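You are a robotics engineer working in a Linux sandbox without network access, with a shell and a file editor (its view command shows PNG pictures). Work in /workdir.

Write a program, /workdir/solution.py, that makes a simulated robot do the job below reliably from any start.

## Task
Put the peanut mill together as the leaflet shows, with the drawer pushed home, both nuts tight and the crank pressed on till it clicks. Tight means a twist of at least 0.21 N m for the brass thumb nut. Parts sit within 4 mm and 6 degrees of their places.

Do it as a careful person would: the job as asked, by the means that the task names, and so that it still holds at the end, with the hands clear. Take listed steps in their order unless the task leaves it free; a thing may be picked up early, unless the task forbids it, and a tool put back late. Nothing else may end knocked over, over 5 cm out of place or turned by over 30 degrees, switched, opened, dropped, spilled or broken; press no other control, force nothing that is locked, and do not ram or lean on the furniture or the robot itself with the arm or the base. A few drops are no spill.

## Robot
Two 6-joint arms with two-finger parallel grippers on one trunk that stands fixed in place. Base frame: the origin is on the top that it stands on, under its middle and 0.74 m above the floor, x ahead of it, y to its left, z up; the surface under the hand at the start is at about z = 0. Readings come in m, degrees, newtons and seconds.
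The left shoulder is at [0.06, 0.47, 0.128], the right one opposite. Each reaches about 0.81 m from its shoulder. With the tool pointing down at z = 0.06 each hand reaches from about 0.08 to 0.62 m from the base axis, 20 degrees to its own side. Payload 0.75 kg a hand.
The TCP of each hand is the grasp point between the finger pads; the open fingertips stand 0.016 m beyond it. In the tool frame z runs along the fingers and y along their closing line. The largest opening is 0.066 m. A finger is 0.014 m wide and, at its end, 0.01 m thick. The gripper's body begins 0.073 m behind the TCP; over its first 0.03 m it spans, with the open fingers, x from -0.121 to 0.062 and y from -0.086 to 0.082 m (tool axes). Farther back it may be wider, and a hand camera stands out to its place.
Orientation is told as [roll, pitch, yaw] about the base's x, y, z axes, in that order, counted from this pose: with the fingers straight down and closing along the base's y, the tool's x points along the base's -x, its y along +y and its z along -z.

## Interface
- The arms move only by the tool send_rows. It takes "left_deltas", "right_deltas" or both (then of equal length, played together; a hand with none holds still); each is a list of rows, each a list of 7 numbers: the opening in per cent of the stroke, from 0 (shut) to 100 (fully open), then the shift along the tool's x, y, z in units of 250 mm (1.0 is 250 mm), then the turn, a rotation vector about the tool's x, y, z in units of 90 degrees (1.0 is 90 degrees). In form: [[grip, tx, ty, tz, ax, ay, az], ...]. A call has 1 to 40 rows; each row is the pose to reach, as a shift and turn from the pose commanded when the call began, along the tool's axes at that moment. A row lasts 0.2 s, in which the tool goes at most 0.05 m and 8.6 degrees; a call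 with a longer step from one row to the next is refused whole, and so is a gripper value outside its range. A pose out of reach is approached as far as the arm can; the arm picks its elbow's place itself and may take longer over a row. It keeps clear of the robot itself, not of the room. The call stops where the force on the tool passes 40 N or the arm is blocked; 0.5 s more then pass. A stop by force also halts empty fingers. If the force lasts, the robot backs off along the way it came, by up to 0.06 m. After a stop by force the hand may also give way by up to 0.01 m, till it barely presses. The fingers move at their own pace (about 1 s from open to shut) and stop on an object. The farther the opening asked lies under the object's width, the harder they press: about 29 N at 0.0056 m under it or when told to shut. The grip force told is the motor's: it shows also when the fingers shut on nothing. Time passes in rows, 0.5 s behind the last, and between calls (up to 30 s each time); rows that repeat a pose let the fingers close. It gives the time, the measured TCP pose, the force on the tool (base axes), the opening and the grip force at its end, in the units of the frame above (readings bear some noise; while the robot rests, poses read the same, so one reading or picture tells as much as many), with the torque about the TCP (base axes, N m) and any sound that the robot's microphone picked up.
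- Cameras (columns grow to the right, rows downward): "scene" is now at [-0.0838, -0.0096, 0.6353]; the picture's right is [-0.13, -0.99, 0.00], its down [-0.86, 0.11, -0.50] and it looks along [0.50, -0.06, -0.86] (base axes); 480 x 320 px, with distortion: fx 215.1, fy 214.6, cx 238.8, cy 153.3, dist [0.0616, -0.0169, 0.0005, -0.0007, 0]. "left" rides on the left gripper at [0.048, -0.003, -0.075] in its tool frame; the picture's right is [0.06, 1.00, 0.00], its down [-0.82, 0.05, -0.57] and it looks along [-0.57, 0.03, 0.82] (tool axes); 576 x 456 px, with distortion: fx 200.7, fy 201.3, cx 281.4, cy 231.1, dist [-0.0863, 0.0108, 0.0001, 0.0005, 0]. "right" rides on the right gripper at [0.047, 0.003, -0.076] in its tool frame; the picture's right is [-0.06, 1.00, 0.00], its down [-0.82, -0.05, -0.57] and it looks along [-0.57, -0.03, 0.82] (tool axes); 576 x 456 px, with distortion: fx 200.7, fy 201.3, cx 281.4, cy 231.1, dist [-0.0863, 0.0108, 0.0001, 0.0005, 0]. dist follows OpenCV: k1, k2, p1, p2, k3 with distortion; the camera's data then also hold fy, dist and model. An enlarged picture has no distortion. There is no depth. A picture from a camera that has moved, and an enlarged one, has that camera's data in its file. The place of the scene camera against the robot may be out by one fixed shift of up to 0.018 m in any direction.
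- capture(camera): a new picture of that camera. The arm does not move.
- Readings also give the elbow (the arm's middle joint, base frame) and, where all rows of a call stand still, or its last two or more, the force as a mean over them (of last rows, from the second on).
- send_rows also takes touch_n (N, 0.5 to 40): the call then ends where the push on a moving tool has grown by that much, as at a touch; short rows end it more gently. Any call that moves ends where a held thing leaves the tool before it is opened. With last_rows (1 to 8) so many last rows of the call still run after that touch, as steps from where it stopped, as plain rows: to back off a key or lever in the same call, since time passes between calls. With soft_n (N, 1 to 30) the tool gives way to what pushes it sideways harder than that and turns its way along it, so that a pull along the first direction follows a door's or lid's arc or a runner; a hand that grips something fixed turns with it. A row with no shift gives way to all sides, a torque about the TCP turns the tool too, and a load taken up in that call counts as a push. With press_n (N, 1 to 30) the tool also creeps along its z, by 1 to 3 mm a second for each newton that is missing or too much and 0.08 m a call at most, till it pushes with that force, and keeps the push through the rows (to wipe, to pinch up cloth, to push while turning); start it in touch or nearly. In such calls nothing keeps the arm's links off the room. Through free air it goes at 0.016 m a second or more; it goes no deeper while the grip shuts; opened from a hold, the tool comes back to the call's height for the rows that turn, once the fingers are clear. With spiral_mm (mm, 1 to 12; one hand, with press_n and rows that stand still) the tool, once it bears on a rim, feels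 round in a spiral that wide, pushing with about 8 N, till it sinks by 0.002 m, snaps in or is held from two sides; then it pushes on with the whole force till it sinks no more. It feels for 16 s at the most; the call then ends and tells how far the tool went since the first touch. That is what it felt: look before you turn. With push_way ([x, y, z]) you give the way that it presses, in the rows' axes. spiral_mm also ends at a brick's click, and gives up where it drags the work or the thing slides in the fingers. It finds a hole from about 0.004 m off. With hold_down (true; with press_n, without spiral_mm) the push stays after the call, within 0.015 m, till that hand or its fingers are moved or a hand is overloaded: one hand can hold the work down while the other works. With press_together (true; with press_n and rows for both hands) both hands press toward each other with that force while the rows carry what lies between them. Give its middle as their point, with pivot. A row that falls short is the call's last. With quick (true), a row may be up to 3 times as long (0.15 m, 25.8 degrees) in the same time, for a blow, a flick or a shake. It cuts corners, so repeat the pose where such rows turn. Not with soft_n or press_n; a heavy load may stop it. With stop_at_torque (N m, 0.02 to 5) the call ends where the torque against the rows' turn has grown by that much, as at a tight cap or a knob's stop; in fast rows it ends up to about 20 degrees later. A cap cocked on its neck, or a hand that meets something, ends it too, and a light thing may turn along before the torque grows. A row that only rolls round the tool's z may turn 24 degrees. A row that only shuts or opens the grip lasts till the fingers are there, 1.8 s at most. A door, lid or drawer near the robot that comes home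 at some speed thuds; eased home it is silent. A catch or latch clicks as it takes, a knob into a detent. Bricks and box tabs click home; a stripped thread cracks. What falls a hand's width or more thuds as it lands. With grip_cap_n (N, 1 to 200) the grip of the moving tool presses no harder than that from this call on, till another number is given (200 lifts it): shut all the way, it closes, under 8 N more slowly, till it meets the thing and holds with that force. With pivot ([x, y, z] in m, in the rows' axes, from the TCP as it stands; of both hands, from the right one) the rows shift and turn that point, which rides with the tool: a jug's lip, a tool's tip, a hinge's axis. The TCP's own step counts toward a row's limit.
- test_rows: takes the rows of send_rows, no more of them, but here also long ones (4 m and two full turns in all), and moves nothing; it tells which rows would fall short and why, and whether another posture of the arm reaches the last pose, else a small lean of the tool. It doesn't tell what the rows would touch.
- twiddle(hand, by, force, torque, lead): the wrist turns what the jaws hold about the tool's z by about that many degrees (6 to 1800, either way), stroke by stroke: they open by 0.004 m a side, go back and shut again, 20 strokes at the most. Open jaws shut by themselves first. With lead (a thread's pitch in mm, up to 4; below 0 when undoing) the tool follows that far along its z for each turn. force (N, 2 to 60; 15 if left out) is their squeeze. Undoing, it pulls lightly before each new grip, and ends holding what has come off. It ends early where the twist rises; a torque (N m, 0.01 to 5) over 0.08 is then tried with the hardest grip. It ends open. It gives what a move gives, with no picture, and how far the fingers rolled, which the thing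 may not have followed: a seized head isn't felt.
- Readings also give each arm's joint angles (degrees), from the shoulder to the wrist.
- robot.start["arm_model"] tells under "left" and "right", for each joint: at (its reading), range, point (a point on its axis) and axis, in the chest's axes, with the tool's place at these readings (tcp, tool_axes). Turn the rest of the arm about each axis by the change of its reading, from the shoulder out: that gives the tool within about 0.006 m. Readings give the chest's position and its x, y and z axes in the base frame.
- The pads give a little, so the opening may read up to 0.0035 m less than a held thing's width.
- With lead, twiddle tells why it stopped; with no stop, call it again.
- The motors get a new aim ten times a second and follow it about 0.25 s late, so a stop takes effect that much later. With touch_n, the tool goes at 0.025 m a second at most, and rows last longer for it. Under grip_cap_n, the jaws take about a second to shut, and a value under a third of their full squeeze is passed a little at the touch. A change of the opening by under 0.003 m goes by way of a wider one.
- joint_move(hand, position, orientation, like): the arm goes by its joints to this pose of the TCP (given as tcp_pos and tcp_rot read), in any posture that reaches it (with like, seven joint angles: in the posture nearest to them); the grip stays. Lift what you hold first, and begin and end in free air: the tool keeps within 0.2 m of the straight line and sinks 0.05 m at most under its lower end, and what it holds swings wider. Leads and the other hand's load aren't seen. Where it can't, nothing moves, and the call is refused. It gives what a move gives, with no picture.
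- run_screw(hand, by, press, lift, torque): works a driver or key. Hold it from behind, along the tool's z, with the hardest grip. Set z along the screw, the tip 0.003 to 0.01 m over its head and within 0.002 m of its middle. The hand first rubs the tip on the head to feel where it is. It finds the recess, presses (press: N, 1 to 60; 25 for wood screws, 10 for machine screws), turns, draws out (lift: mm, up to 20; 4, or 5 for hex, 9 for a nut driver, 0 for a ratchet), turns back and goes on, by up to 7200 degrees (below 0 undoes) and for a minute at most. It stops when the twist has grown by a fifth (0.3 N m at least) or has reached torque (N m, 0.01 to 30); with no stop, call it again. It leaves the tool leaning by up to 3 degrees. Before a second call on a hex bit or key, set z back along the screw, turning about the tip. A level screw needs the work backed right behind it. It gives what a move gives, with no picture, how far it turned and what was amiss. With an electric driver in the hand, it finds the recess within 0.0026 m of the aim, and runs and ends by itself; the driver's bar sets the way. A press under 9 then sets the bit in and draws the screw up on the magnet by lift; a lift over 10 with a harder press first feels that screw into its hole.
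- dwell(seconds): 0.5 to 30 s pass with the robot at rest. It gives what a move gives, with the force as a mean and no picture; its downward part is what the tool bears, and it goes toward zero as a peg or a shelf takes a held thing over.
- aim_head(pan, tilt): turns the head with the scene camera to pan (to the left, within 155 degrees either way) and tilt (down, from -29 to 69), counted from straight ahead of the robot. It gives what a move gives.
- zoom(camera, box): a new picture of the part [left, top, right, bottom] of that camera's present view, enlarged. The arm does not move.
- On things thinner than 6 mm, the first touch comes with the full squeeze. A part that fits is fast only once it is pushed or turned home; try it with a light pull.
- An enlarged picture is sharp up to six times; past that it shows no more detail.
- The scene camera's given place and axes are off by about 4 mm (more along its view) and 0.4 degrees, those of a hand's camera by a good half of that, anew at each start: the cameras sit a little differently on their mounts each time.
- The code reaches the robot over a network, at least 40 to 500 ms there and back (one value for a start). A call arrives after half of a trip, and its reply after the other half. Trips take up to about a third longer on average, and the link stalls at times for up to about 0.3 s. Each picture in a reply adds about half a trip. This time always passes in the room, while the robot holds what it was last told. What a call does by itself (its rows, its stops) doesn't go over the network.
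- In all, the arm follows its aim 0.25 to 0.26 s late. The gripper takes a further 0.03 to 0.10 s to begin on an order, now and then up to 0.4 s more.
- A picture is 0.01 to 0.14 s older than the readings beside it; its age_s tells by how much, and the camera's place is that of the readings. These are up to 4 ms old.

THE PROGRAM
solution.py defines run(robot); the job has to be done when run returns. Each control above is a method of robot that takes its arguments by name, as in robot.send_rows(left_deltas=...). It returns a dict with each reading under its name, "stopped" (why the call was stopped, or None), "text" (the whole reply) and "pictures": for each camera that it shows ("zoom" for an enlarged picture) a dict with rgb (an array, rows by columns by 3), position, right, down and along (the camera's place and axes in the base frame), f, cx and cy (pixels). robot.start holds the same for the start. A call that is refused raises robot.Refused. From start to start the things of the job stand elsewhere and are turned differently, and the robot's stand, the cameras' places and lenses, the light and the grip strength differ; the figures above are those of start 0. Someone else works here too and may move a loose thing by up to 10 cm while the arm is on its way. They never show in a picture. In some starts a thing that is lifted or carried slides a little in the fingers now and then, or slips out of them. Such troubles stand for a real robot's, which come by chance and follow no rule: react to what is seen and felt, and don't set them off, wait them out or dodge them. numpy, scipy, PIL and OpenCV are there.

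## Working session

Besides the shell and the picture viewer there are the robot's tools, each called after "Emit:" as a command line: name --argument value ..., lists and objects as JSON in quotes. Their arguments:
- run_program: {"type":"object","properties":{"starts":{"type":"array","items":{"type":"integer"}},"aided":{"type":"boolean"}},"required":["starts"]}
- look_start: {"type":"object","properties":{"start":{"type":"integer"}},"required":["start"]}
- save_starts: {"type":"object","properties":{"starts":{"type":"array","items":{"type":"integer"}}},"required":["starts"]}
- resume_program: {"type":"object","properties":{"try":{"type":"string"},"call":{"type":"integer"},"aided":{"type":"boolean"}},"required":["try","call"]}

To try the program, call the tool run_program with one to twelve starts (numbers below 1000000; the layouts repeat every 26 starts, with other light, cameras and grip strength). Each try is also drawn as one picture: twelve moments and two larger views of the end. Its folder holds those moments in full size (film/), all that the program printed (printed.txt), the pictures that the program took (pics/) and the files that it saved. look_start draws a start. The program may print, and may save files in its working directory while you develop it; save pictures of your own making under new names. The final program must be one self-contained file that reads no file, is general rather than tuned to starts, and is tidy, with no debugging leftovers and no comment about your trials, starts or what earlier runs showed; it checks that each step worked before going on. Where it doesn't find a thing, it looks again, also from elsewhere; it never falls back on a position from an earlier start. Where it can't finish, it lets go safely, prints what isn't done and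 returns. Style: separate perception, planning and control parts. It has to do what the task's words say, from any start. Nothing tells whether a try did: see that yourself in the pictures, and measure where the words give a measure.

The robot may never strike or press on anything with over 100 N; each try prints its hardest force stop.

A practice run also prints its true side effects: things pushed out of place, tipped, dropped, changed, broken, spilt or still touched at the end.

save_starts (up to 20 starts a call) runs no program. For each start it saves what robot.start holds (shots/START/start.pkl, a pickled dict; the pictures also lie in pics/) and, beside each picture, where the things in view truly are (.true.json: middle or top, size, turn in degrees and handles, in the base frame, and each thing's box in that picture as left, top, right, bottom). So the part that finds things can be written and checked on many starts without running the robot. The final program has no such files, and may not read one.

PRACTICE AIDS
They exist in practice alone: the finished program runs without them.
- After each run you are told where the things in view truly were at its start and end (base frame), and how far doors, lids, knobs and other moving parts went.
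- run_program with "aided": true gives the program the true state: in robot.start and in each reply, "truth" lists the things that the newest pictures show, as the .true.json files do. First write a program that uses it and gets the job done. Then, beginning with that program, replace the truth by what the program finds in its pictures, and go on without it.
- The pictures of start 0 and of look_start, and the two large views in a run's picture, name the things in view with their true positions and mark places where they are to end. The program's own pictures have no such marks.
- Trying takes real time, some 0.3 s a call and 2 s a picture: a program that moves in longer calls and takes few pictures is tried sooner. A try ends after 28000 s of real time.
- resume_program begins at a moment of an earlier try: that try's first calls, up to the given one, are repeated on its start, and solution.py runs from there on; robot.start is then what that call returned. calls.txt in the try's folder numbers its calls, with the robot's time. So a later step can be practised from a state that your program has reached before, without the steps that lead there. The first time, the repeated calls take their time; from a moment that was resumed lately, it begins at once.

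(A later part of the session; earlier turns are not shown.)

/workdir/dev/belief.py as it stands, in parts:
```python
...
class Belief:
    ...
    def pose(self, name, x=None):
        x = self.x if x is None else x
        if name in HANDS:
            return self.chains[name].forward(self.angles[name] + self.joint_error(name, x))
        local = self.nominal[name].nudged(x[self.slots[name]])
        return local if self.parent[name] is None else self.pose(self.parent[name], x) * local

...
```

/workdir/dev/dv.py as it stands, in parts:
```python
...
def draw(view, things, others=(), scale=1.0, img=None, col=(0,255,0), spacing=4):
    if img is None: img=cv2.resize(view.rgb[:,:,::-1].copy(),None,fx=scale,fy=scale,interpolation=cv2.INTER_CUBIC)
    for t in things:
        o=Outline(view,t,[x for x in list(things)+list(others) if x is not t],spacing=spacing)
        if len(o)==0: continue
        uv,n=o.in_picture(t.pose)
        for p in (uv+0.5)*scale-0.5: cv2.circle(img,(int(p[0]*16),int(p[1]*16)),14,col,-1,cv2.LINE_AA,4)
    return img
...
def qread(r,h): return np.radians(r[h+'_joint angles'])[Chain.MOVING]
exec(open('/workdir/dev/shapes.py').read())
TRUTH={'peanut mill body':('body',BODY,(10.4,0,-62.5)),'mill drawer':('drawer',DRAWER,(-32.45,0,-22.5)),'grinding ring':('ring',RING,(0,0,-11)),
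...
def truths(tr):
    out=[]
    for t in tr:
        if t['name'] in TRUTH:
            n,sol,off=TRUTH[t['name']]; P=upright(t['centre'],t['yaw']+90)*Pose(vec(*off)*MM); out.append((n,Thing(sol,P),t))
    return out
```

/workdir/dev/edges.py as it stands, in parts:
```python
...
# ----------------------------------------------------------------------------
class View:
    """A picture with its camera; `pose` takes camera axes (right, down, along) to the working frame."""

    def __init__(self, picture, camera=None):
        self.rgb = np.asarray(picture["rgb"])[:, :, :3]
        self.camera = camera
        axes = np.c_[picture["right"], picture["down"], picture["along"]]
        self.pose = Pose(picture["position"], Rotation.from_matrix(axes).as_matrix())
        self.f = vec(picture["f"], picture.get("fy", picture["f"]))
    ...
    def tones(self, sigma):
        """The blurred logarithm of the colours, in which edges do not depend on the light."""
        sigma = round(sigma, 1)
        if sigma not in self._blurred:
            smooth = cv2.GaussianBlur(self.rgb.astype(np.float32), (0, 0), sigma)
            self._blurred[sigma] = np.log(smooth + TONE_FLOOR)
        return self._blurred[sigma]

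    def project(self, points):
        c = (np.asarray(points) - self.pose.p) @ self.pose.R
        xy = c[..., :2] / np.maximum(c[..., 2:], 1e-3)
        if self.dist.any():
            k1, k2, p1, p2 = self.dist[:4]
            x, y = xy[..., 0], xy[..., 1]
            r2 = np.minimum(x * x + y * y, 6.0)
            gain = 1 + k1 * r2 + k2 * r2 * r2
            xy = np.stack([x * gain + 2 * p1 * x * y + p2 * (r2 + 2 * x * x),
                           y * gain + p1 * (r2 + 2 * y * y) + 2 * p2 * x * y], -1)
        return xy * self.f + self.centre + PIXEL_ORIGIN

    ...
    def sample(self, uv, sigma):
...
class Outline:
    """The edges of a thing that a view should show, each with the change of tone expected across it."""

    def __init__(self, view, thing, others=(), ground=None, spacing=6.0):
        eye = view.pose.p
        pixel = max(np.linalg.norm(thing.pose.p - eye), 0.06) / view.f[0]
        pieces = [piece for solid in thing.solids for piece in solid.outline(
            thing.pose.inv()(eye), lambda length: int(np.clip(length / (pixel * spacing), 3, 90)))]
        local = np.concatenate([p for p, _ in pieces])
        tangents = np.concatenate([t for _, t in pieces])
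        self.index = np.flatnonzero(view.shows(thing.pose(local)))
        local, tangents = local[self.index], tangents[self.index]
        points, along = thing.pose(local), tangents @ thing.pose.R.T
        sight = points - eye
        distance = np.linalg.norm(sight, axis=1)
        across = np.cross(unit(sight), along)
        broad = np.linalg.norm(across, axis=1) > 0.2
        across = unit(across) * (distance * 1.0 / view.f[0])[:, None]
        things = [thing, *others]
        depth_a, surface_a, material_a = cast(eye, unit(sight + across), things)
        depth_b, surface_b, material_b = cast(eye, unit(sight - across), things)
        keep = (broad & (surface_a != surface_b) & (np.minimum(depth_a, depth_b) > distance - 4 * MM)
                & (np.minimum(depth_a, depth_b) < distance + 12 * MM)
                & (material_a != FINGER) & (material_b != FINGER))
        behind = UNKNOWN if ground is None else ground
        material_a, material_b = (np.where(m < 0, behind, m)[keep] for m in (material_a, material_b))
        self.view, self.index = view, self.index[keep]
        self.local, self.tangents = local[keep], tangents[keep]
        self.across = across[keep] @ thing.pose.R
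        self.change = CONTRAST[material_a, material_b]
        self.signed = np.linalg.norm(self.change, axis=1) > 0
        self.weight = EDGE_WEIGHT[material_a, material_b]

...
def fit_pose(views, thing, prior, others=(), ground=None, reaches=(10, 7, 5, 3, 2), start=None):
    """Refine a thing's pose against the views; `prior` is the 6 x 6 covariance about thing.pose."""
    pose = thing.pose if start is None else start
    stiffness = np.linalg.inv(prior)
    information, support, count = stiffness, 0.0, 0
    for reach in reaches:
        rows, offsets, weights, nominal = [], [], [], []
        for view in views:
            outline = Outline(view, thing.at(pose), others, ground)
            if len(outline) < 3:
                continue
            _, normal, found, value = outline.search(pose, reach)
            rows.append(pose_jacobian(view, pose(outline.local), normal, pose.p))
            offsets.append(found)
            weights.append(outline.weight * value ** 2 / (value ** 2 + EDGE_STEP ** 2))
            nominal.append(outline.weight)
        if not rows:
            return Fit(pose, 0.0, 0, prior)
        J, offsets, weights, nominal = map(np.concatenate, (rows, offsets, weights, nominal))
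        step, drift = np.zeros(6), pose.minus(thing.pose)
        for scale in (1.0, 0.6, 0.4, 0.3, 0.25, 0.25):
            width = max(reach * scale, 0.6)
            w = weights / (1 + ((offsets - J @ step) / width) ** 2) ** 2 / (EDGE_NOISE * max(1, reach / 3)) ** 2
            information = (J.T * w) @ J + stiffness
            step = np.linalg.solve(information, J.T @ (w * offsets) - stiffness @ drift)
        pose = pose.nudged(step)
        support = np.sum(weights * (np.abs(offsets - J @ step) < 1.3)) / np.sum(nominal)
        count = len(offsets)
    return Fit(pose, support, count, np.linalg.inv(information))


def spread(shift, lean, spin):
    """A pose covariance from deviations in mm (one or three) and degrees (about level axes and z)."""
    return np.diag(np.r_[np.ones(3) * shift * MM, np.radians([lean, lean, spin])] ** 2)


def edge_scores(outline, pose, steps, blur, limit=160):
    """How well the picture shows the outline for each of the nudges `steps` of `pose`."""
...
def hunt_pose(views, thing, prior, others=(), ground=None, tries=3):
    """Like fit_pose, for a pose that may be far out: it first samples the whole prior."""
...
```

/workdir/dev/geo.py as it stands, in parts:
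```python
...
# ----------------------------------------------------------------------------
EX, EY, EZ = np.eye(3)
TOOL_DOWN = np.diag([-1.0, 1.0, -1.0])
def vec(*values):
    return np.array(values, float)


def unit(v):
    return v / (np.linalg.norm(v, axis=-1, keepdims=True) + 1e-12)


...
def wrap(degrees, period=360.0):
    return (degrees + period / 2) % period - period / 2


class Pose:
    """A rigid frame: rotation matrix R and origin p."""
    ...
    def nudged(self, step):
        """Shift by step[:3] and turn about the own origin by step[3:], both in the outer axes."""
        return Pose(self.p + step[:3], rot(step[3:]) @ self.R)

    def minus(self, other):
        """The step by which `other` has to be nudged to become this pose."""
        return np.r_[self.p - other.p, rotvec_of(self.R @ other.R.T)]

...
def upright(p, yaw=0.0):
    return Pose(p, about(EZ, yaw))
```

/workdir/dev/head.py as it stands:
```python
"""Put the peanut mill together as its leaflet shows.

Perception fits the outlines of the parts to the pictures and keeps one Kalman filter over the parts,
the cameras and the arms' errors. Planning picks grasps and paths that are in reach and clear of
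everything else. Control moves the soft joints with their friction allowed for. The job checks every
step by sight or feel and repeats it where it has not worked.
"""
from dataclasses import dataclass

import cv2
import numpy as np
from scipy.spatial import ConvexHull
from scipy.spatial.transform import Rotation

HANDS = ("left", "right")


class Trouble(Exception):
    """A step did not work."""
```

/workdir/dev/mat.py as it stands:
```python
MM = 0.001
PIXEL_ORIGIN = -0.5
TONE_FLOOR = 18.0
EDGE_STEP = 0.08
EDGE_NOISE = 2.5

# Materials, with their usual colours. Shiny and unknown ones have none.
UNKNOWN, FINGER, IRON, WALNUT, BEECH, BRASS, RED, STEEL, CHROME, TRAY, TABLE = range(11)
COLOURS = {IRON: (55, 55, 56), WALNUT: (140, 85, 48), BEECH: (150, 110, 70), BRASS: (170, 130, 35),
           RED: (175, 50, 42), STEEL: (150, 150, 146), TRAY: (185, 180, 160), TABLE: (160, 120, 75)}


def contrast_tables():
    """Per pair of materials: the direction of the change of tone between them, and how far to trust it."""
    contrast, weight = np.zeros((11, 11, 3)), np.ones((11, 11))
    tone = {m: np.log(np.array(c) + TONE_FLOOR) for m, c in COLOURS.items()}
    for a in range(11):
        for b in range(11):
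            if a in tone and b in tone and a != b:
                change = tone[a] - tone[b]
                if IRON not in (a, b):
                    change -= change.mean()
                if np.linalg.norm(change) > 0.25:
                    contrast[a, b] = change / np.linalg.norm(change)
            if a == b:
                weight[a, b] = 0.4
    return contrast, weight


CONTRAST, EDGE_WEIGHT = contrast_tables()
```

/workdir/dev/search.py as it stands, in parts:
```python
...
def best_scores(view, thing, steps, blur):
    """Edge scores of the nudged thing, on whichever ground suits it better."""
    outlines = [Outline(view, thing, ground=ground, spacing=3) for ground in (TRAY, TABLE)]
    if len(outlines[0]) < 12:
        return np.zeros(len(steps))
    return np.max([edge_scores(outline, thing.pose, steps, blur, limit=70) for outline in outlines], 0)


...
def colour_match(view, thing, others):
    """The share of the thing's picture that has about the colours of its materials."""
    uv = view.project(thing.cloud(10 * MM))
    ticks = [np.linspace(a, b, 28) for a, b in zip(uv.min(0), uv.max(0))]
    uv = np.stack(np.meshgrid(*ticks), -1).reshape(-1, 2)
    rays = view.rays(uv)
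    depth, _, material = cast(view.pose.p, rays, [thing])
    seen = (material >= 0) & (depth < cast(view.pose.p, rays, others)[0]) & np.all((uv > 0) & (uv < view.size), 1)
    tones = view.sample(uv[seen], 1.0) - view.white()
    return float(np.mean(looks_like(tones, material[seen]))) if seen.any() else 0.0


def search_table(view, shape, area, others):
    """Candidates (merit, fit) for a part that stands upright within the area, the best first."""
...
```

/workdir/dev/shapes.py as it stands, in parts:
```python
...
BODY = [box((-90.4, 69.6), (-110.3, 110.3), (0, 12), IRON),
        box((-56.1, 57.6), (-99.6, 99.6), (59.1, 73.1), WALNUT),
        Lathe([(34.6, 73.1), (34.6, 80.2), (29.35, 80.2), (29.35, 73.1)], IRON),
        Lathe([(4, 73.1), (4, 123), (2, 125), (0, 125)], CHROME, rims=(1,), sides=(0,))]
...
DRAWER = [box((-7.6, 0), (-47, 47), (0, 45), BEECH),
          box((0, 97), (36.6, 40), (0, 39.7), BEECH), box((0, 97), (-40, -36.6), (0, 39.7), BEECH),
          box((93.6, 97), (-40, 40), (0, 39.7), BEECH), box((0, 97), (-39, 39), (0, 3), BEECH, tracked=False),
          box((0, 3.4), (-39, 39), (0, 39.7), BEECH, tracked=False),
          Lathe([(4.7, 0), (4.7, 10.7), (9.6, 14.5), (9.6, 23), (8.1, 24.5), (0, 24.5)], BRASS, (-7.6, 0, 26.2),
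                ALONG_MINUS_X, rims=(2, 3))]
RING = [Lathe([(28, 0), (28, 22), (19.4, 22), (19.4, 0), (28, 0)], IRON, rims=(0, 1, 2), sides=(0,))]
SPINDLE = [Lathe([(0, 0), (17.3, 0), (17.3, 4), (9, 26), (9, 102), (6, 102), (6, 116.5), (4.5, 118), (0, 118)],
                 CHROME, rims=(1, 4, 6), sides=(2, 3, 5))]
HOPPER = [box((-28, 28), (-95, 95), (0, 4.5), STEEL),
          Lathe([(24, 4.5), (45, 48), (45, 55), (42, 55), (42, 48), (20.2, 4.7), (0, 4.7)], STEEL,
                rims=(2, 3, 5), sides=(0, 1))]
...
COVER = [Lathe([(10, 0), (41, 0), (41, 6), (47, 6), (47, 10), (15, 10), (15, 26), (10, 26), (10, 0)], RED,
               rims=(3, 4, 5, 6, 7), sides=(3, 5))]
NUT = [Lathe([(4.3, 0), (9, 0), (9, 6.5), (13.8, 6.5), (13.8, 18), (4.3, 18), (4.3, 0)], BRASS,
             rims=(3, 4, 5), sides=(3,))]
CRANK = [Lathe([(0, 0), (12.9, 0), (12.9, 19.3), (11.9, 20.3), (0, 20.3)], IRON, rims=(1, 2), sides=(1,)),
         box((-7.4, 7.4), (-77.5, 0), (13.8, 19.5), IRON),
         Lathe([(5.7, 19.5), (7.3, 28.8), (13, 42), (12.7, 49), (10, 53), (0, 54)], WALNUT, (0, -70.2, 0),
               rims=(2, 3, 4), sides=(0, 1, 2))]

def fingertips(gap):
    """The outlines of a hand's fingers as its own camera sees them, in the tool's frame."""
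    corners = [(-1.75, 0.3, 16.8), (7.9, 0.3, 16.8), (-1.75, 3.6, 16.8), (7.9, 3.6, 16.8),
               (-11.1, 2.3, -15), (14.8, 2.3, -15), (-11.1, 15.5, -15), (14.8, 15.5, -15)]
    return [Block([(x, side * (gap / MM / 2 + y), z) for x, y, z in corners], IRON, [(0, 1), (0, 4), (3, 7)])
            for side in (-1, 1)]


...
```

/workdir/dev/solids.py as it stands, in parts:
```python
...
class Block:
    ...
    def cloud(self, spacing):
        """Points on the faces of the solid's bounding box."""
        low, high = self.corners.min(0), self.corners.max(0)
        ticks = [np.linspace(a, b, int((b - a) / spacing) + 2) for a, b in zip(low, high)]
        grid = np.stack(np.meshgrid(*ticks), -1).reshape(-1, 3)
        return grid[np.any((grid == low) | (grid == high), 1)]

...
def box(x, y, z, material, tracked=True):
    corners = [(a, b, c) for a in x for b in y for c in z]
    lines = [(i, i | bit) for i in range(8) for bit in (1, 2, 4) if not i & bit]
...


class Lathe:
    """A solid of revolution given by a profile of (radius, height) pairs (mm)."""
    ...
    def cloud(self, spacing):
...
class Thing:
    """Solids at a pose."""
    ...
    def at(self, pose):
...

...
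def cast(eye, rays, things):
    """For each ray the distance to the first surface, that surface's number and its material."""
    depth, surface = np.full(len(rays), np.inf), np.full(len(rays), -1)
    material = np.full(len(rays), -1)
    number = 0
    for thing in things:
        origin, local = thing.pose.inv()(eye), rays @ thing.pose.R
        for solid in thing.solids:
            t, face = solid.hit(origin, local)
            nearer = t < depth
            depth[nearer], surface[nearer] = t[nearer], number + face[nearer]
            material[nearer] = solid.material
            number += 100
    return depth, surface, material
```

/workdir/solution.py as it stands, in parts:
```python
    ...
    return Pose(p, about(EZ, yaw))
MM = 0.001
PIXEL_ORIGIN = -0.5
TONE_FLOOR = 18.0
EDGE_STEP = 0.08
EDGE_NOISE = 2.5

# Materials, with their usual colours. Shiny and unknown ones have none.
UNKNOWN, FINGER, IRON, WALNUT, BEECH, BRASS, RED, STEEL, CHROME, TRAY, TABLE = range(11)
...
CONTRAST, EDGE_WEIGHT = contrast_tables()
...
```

View /tmp/a.png

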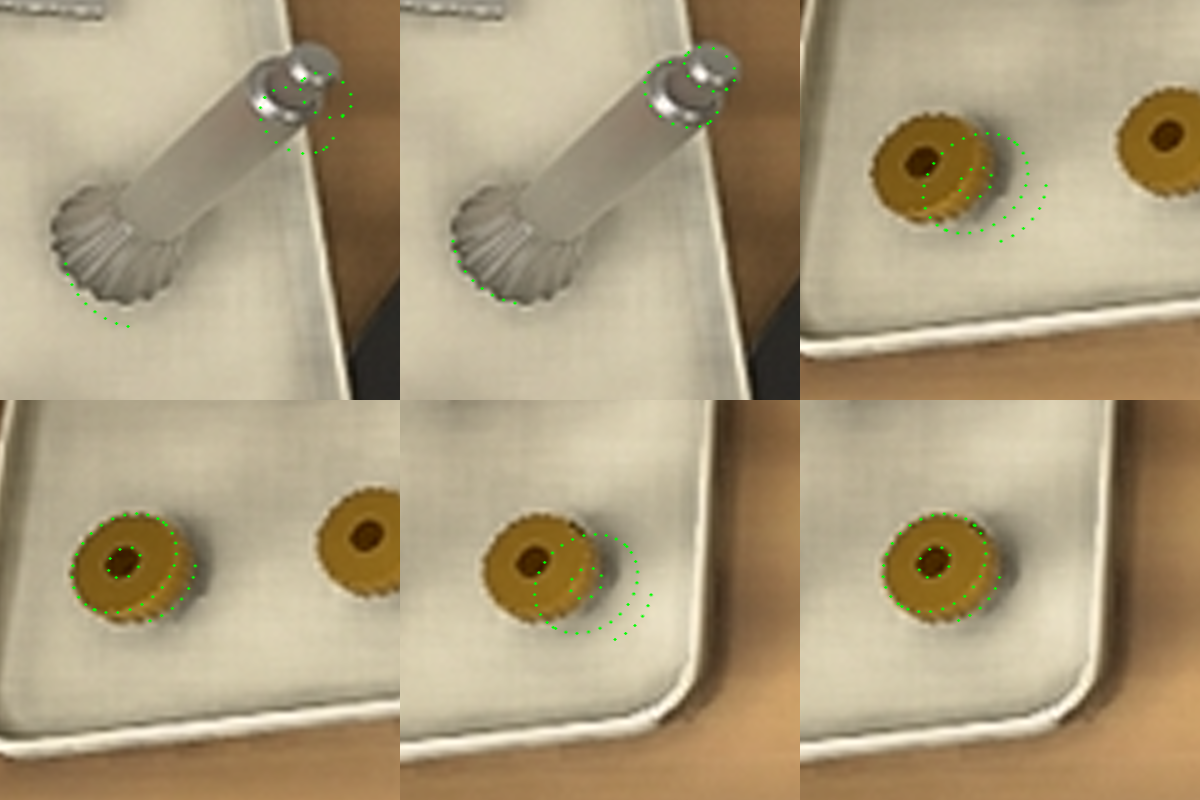

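```bash
cd /workdir/dev; python3 - <<'E'
s=open('edges.py').read()
s=s.replace('''        keep = (broad & (surface_a != surface_b) & (np.minimum(depth_a, depth_b) > distance - 4 * MM)
                & (np.minimum(depth_a, depth_b) < distance + 12 * MM)
                & (material_a != FINGER) & (material_b != FINGER))''','''        near, far = np.minimum(depth_a, depth_b) - distance, np.maximum(depth_a, depth_b) - distance
        keep = (broad & (surface_a != surface_b) & (far > -2.5 * MM) & (np.abs(near) < 20 * MM)
                & (material_a != FINGER) & (material_b != FINGER))''')
s=s.replace('''    def __init__(self, view, thing, others=(), ground=None, spacing=6.0):
        eye = view.pose.p
        pixel = max(np.linalg.norm(thing.pose.p - eye), 0.06) / view.f[0]
''','''    def __init__(self, view, thing, others=(), ground=None):
        eye = view.pose.p
        pixel = max(np.linalg.norm(thing.pose.p - eye), 0.06) / view.f[0]
        spacing = np.clip(2.5 * MM / pixel, 2.5, 6.0)
''')
s=s.replace('''            w = weights / (1 + ((offsets - J @ step) / width) ** 2) ** 2 / (EDGE_NOISE * max(1, reach / 3)) ** 2
            information = (J.T * w) @ J + stiffness
            step = np.linalg.solve(information, J.T @ (w * offsets) - stiffness @ drift)''','''            w = weights / (1 + ((offsets - J @ step) / width) ** 2) ** 2 / EDGE_NOISE ** 2
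            information = (J.T * w) @ J + stiffness
            step = np.linalg.solve(information + damping, J.T @ (w * offsets) - stiffness @ drift)''')
s=s.replace('''        step, drift = np.zeros(6), pose.minus(thing.pose)
''','''        step, drift = np.zeros(6), pose.minus(thing.pose)
        damping = stiffness * max(0, (reach / 3) ** 2 - 1)
''')
open('edges.py','w').write(s)
s=open('mat.py').read()
s+='''

def looks_like(tones, materials, brightness):
    """Whether each tone (log of red, green, blue) could belong to its material."""
    warm, yellow, light = tones[:, 0] - tones[:, 1], tones[:, 1] - tones[:, 2], tones.mean(1) - brightness
    grey = (np.abs(warm - 0.03) < 0.12) & (np.abs(yellow - 0.07) < 0.14)
    wood = (warm > 0.13) & (warm < 0.5) & (yellow > 0.18) & (yellow < 0.58)
    tests = {IRON: grey & (light < -0.12), STEEL: grey & (light > -0.3), CHROME: (warm < 0.5) & (yellow < 0.3),
             WALNUT: wood, BEECH: wood, BRASS: (yellow > 0.5) & (warm < 0.5), RED: (warm > 0.55) & (yellow < 0.3)}
    return np.select([materials == m for m in tests], list(tests.values()), True)
'''
open('mat.py','w').write(s)
s=open('search.py').read()
s=s.replace(', spacing=3)',')').replace('''    tones = view.sample(uv[seen], 1.0) - view.white()
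    return float(np.mean(looks_like(tones, material[seen]))) if seen.any() else 0.0''','''    if not seen.any():
        return 0.0
    right = looks_like(view.sample(uv[seen], 1.0), material[seen], np.median(view.tones(1.0).mean(2)))
    return float(np.mean(right))''')
open('search.py','w').write(s)
s=open('dv.py').read().replace(',spacing=spacing)',')')
open('dv.py','w').write(s)
s=open('shapes.py').read()
s=s.replace('''

def fingertips(''','''

@dataclass
class Shape:
    """A part's solids and what a search needs: a round mark on it, and the turn after which it looks the same."""
    solids: list
    mark: list
    mark_at: np.ndarray
    period: float
    stands_at: float = 4 * MM


COLLAR_MARK = [BODY[2], box((-50, 50), (-50, 50), (59.1, 73.1), WALNUT, tracked=False)]
KNOB_MARK = [Lathe([(0, 16.6), (7, 19), (9.6, 26.2), (7, 33.4), (0, 35.8)], BRASS, rims=(2,), sides=())]
SHAPES = {"body": Shape(BODY, COLLAR_MARK, vec(0, 0, 0), 360, 0.0),
          "drawer": Shape(DRAWER, KNOB_MARK, vec(-26 * MM, 0, 0), 360),
          "ring": Shape(RING, RING, vec(0, 0, 0), 0),
          "spindle": Shape(SPINDLE, SPINDLE, vec(0, 0, 0), 0),
          "hopper": Shape(HOPPER, HOPPER[1:2], vec(0, 0, 0), 180),
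          "near nut": Shape(NUT, NUT, vec(0, 0, 0), 0),
          "far nut": Shape(NUT, NUT, vec(0, 0, 0), 0),
          "cover": Shape(COVER, COVER, vec(0, 0, 0), 0),
          "crank": Shape(CRANK, CRANK[:1], vec(0, 0, 0), 360)}


def fingertips(''')
open('shapes.py','w').write(s)
E
sed -i '1a from dataclasses import dataclass' dv.py; echo "exec(open('/workdir/dev/search.py').read())" >> dv.py
cat > t_search.py <<'E'
exec(open('/workdir/dev/dv.py').read())
import time
for s in map(int,sys.argv[1:]):
    pics,truth=pickle.load(open(f'/workdir/runs/006_start{s}/survey.pkl','rb'))
    row=[];t0=time.time();V=[View(p) for p in pics]; done=set()
    T=truths(truth)
    for n,th,t in T:
        if n in done: continue
        done.add(n)
        left=th.pose.p[1]>0; area=(vec(-.04,-.06),vec(.35,.42)) if left else (vec(-.04,-.42),vec(.35,.06))
        c=search_table(V[0 if left else 1],SHAPES['near nut' if n=='nut' else n],area,[])
        good=lambda f:any(np.linalg.norm(f.pose.p-x.pose.p)<.025 and (SHAPES['near nut' if n=='nut' else n].period==0 or abs(wrap(f.pose.yaw-x.pose.yaw,SHAPES[n].period))<4) for m,x,_ in T if m==n)
        g=[m for m,f in c if good(f)]; b=[m for m,f in c if not good(f)]
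        row.append('%s %s/%.2f'%(n,' '.join('%.2f'%m for m in g[:2 if n=='nut' else 1]),max(b+[0])))
    print(s,' | '.join(row),'%.0fs'%(time.time()-t0),flush=True)
E
python3 t_search.py 1 2 3 4 5 6 & python3 t_search.py 7 8 9 10 11 12; wait
```

```text
7 body 0.73/0.19 | drawer 0.86/0.42 | ring 0.96/0.24 | spindle 0.83/0.66 | hopper /0.16 | cover 0.66/0.00 | nut 0.83 0.82/0.35 | crank 0.87/0.29 77s
1 body 0.87/0.34 | drawer 0.80/0.39 | ring 0.97/0.19 | spindle 0.86/0.67 | hopper /0.13 | cover 0.86/0.00 | nut 0.80 0.79/0.28 | crank 0.87/0.22 80s
8 body 0.84/0.21 | drawer 0.67/0.37 | ring 0.95/0.26 | spindle /0.68 | hopper /0.15 | cover 0.91/0.00 | nut 0.78 0.72/0.23 | crank 0.79/0.35 64s
2 body 0.74/0.22 | drawer 0.85/0.40 | ring 0.94/0.39 | spindle 0.90/0.49 | hopper 0.80/0.17 | cover 0.59/0.00 | nut 0.81 0.81/0.30 | crank 0.76/0.31 64s
9 body 0.82/0.17 | drawer 0.80/0.38 | ring 0.95/0.23 | spindle 0.86/0.56 | hopper /0.15 | cover 0.92/0.00 | nut 0.82 0.77/0.34 | crank 0.87/0.46 78s
3 body 0.82/0.25 | drawer 0.77/0.38 | ring 0.97/0.24 | spindle 0.85/0.56 | hopper /0.20 | cover 0.71/0.00 | nut 0.74 0.72/0.22 | crank 0.84/0.28 78s
10 body 0.80/0.24 | drawer 0.76/0.38 | ring 0.96/0.25 | spindle 0.87/0.56 | hopper /0.14 | cover 0.86/0.00 | nut 0.78 0.73/0.28 | crank 0.90/0.49 75s
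4 body 0.82/0.24 | drawer 0.83/0.42 | ring 0.95/0.21 | spindle 0.86/0.53 | hopper 0.73/0.15 | cover 0.83/0.00 | nut 0.73 0.70/0.25 | crank 0.82/0.28 74s
11 body 0.81/0.27 | drawer 0.81/0.39 | ring 0.92/0.18 | spindle /0.68 | hopper /0.14 | cover 0.92/0.00 | nut 0.73 0.65/0.28 | crank 0.86/0.25 48s
5 body 0.76/0.13 | drawer 0.67/0.29 | ring 0.94/0.31 | spindle /0.47 | hopper 0.77/0.13 | cover 0.93/0.00 | nut 0.74 0.70/0.28 | crank 0.85/0.37 49s
12 body 0.84/0.22 | drawer 0.80/0.40 | ring 0.95/0.34 | spindle 0.85/0.58 | hopper /0.16 | cover 0.87/0.00 | nut 0.81 0.74/0.28 | crank 0.89/0.32 52s
6 body 0.83/0.19 | drawer 0.81/0.39 | ring 0.97/0.20 | spindle 0.83/0.52 | hopper /0.14 | cover 0.84/0.00 | nut 0.78 0.73/0.28 | crank 0.81/0.33 51s
```

```bash
cd /workdir/dev; cat > mat.py <<'E'
# ----------------------------------------------------------------------------
# Perception: materials
# ----------------------------------------------------------------------------
TONE_FLOOR = 18.0
UNKNOWN, FINGER, GROUND, IRON, WALNUT, BEECH, BRASS, RED, STEEL, CHROME = range(10)

# The ground is a tray or the table. Shiny and unknown materials have no colour of their own.
COLOURS = {GROUND: [(185, 180, 160), (160, 120, 75)], IRON: [(55, 55, 56)], WALNUT: [(140, 85, 48)],
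           BEECH: [(150, 110, 70)], BRASS: [(170, 130, 35)], RED: [(175, 50, 42)], STEEL: [(150, 150, 146)]}


def contrast_table():
    """For each pair of materials the direction in which the tone changes between them, or zeros."""
    table = np.zeros((10, 10, 3))
    tones = {material: np.log(np.array(colours) + TONE_FLOOR) for material, colours in COLOURS.items()}
    for a in tones:
        for b in tones:
            changes = tones[a] - tones[b]
            if IRON not in (a, b):
                changes -= changes.mean(1, keepdims=True)
            way = unit(unit(changes).sum(0))
            if np.all(changes @ way > 0.25):
                table[a, b] = way
    return table


CONTRAST = contrast_table()


def colour_masks(tones):
    """Where a picture of the table (logarithms of red, green, blue) has the colour of each material."""
    warm, yellow, light = tones[..., 0] - tones[..., 1], tones[..., 1] - tones[..., 2], tones.mean(-1)
    grey = (np.abs(warm - 0.03) < 0.12) & (np.abs(yellow - 0.07) < 0.14)
    wood = (warm > 0.13) & (warm < 0.5) & (yellow > 0.18) & (yellow < 0.58)
    table, tray = np.median(light[wood]) if wood.any() else np.median(light), np.percentile(light, 92)
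    masks = np.ones((10, *light.shape), np.float32)
    masks[IRON] = grey & (light < table - 0.12)
    masks[STEEL] = grey & (light > table - 0.3) & ((light < tray - 0.1) | (yellow < 0.08))
    masks[CHROME] = 0.4 * ((warm < 0.45) & (yellow < 0.5) & (light > table - 0.4) & (light < tray - 0.08)) * (1 + 1.5 * grey)
    masks[WALNUT] = masks[BEECH] = wood
    masks[BRASS] = (yellow > 0.5) & (warm < 0.5)
    masks[RED] = (warm > 0.55) & (yellow < 0.3)
    return masks
E
python3 - <<'E'
import re
s=open('geo.py').read()
s=s.replace("EX, EY, EZ = np.eye(3)","MM = 0.001\nEX, EY, EZ = np.eye(3)")
open('geo.py','w').write(s)
s=open('edges.py').read()
s=s.replace('''class View:''','''PIXEL_ORIGIN = -0.5
EDGE_STEP = 0.08
EDGE_NOISE = 2.5


class View:''',1)
s=s.replace(", ground=None","").replace(", others, ground",", others")
s=s.replace('''        behind = UNKNOWN if ground is None else ground
        material_a, material_b = (np.where(m < 0, behind, m)[keep] for m in (material_a, material_b))
''','''        material_a, material_b = material_a[keep], material_b[keep]
''')
s=s.replace("self.weight = EDGE_WEIGHT[material_a, material_b]","self.weight = np.where(material_a == material_b, 0.4, 1.0)")
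s=s.replace('''    def project(self, points):''','''    @cached_property
    def masks(self):
        return colour_masks(self.tones(1.0))

    def has_colour(self, uv, materials):
        """How well the picture has the materials' colours at these places."""
        column, row = np.moveaxis(np.clip(np.round(uv), 0, self.size - 1).astype(int), -1, 0)
        return self.masks[materials, row, column]

    def project(self, points):''')
open('edges.py','w').write(s)
s=open('solids.py').read()
s=s.replace("material = np.full(len(rays), -1)","material = np.full(len(rays), GROUND)")
open('solids.py','w').write(s)
s=open('head.py').read()
s=s.replace("from dataclasses import dataclass\n","from dataclasses import dataclass\nfrom functools import cached_property\n")
open('head.py','w').write(s)
E
sed -i '1a from functools import cached_property' dv.py
cat > search.py <<'E'
# ----------------------------------------------------------------------------
# Perception: searching the table for a part
# ----------------------------------------------------------------------------
GRID, TILE = 3 * MM, 30
ON_THE_TABLE = spread((4, 4, 2.5), 0.5, 5)


def level_steps(ticks):
    grid = np.stack(np.meshgrid(ticks, ticks, indexing="ij"), -1).reshape(-1, 2)
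    return np.pad(grid, ((0, 0), (0, 4)))


def visible_surface(view, thing, others=(), side=12):
    """Points of the thing that the view shows, and their materials."""
    uv = view.project(thing.cloud(15 * MM))
    ticks = [np.linspace(a, b, side + 2)[1:-1] for a, b in zip(uv.min(0), uv.max(0))]
    rays = view.rays(np.stack(np.meshgrid(*ticks), -1).reshape(-1, 2))
    depth, _, material = cast(view.pose.p, rays, [thing])
    seen = depth < cast(view.pose.p, rays, others)[0]
    return view.pose.p + rays[seen] * depth[seen, None], material[seen]


def likeness(view, thing, steps, blur):
    """How well the picture has the colours and the edges of the thing, for each of its level shifts."""
    points, materials = visible_surface(view, thing)
    scores = np.zeros(len(steps))
    if len(points) >= 8:
        colour = view.has_colour(view.project(points + steps[:, None, :3]), materials).mean(1)
        likely = colour > 0.25
        outline = Outline(view, thing) if likely.any() else ()
        if len(outline) >= 12:
            scores[likely] = colour[likely] * edge_scores(outline, thing.pose, steps[likely], blur, limit=70)
    return scores


def likely_spots(view, solids, area, height, count):
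    """The places within the area (two corners) where the picture looks most like the round solids."""
    low, high = area
    tiles = np.ceil((high - low) / (GRID * TILE)).astype(int)
    steps = level_steps((np.arange(TILE) - (TILE - 1) / 2) * GRID)
    scores = np.zeros(tiles * TILE, np.float32)
    for i, j in np.ndindex(*tiles):
        middle = np.r_[low + (vec(i, j) + 0.5) * GRID * TILE, height]
        tile = likeness(view, Thing(solids, Pose(middle)), steps, 1.5)
        scores[i * TILE:(i + 1) * TILE, j * TILE:(j + 1) * TILE] = tile.reshape(TILE, TILE)
    peaks = np.argwhere((scores == cv2.dilate(scores, np.ones((7, 7)))) & (scores > 0.03))
    peaks = sorted(peaks, key=lambda peak: -scores[tuple(peak)])
    spots = [np.r_[low + (peak + 0.5) * GRID, height] for peak in peaks]
    return [spot for spot in spots if np.all(spot[:2] < high)][:count]


def best_turn(view, shape, spot):
    """The part's likeliest pose with its round mark at the spot."""
    steps, best = level_steps(np.arange(-2, 3) * 2.5 * MM), (-1.0, None)
    for yaw in np.arange(0, shape.period, 7.5):
        pose = upright(spot, yaw) * Pose(-shape.mark_at)
        scores = likeness(view, Thing(shape.solids, pose), steps, 2.0)
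        if scores.max() > best[0]:
            best = scores.max(), pose.nudged(steps[scores.argmax()])
    return best[1]


def colour_match(view, thing, others):
    points, materials = visible_surface(view, thing, others, side=26)
    return float(view.has_colour(view.project(points), materials).mean()) if len(points) else 0.0


def search_table(view, shape, area, others):
    """Candidates (merit, pose) for a part that stands upright within the area, the best first."""
    found = []
    for spot in likely_spots(view, shape.mark, area, shape.stands_at, 4 if shape.period else 8):
        pose = best_turn(view, shape, spot) if shape.period else Pose(spot)
        fit = fit_pose([view], Thing(shape.solids, pose), ON_THE_TABLE, others, reaches=(5, 3, 2, 2))
        found.append((fit.support * colour_match(view, Thing(shape.solids, fit.pose), others), fit.pose))
    return sorted(found, key=lambda pair: -pair[0])
E
sed -i 's/f\.pose\.p-x/f.p-x/; s/f\.pose\.yaw/f.yaw/' t_search.py; export OMP_NUM_THREADS=1 OPENBLAS_NUM_THREADS=1; python3 t_search.py 1 2 3 4 5 6 & python3 t_search.py 7 8 9 10 11 12; wait
```

```text
1 body 0.86/0.18 | drawer 0.82/0.42 | ring 0.97/0.36 | spindle 0.87/0.55 | hopper 0.73/0.30 | cover 0.87/0.00 | nut 0.82 0.82/0.28 | crank 0.86/0.37 16s
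7 body 0.71/0.18 | drawer 0.85/0.43 | ring 0.97/0.36 | spindle 0.86/0.48 | hopper 0.56/0.42 | cover 0.57/0.00 | nut 0.85 0.82/0.38 | crank 0.86/0.44 17s
2 body 0.74/0.16 | drawer 0.86/0.40 | ring 0.96/0.36 | spindle 0.90/0.46 | hopper 0.80/0.27 | cover 0.64/0.03 | nut 0.83 0.80/0.32 | crank 0.84/0.34 16s
8 body 0.83/0.21 | drawer 0.74/0.30 | ring 0.96/0.24 | spindle 0.88/0.48 | hopper 0.81/0.29 | cover 0.91/0.00 | nut 0.80 0.74/0.25 | crank 0.79/0.37 16s
3 body 0.80/0.24 | drawer 0.77/0.28 | ring 0.97/0.31 | spindle 0.81/0.49 | hopper 0.77/0.28 | cover 0.76/0.00 | nut 0.80 0.76/0.22 | crank 0.84/0.40 16s
9 body 0.82/0.16 | drawer 0.78/0.41 | ring 0.95/0.35 | spindle 0.85/0.47 | hopper 0.81/0.31 | cover 0.91/0.00 | nut 0.82 0.78/0.31 | crank 0.87/0.39 18s
4 body 0.82/0.29 | drawer 0.84/0.19 | ring 0.97/0.34 | spindle 0.87/0.43 | hopper 0.75/0.23 | cover 0.83/0.00 | nut 0.75 0.71/0.24 | crank 0.61/0.28 17s
10 body 0.79/0.20 | drawer 0.69/0.29 | ring 0.95/0.32 | spindle 0.85/0.57 | hopper 0.71/0.46 | cover 0.86/0.00 | nut 0.80 0.79/0.35 | crank 0.90/0.44 17s
5 body 0.76/0.17 | drawer 0.75/0.28 | ring 0.95/0.31 | spindle 0.80/0.43 | hopper 0.77/0.24 | cover 0.94/0.02 | nut 0.75 0.67/0.27 | crank 0.81/0.40 16s
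11 body 0.81/0.23 | drawer /0.20 | ring 0.95/0.32 | spindle 0.82/0.51 | hopper 0.80/0.30 | cover 0.92/0.00 | nut 0.76 0.67/0.26 | crank 0.87/0.38 14s
12 body 0.83/0.26 | drawer 0.71/0.32 | ring 0.95/0.35 | spindle 0.84/0.63 | hopper 0.80/0.32 | cover 0.86/0.03 | nut 0.82 0.75/0.29 | crank 0.85/0.31 15s
6 body 0.82/0.21 | drawer 0.79/0.29 | ring 0.96/0.33 | spindle 0.82/0.43 | hopper 0.75/0.25 | cover 0.83/0.02 | nut 0.81 0.78/0.28 | crank 0.80/0.41 16s
```

```bash
cd /workdir/dev; sed -i 's/^KNOB_MARK.*/KNOB_MARK = [Lathe([(0, 18), (9, 18), (10, 26.2), (9, 32), (0, 35)], BRASS, rims=(2,), sides=())]/' shapes.py; cat > /tmp/t.py <<'E'
exec(open('/workdir/dev/dv.py').read())
ims=[]
for s,name in((7,'cover'),(2,'cover'),(11,'drawer'),(7,'hopper'),(4,'crank'),(12,'spindle')):
  pics,truth=pickle.load(open(f'/workdir/runs/006_start{s}/survey.pkl','rb'))
  for n,th,t in truths(truth):
    if n==name:
        v=View(pics[0 if th.pose.p[1]>0 else 1])
        f=hunt_pose([v],th,spread((8,8,6),.3,2)); print(s,n,f.support,f.count,(f.pose.p-th.pose.p)*1000,colour_match(v,th.at(f.pose),[]))
        if n=='drawer': print(f.pose(SHAPES[n].mark_at),likely_spots(v,KNOB_MARK,(vec(-.04,-.06),vec(.35,.42)),.004,6))
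        im=draw(v,[th.at(f.pose)],scale=4); c=(v.project(f.pose(th.at(Pose()).cloud(.02).mean(0)))*4).astype(int); ims.append(im[max(0,c[1]-200):c[1]+200,c[0]-280:c[0]+280])
tile(ims,3,'/tmp/a.png')
E
python3 /tmp/t.py
```

```text
7 cover 0.8888167161063828 212 [10.36 -1.61  7.85] 0.9874551892280579
2 cover 0.8267488027340952 208 [0.23 4.11 4.23] 0.9892280101776123
11 drawer 0.8060061156019728 315 [3.79 3.24 0.54] 0.983505129814148
[0.19 0.31 0.01] [array([0.12, 0.29, 0.  ])]
7 hopper 0.7690282143546302 357 [13.59 -2.32  4.51] 0.8856502175331116
4 crank 0.8596036302763991 170 [4.83 1.97 1.71] 0.9872123003005981
12 spindle 0.8450240513180961 90 [4.55 0.77 1.17] 0.9857142567634583
```

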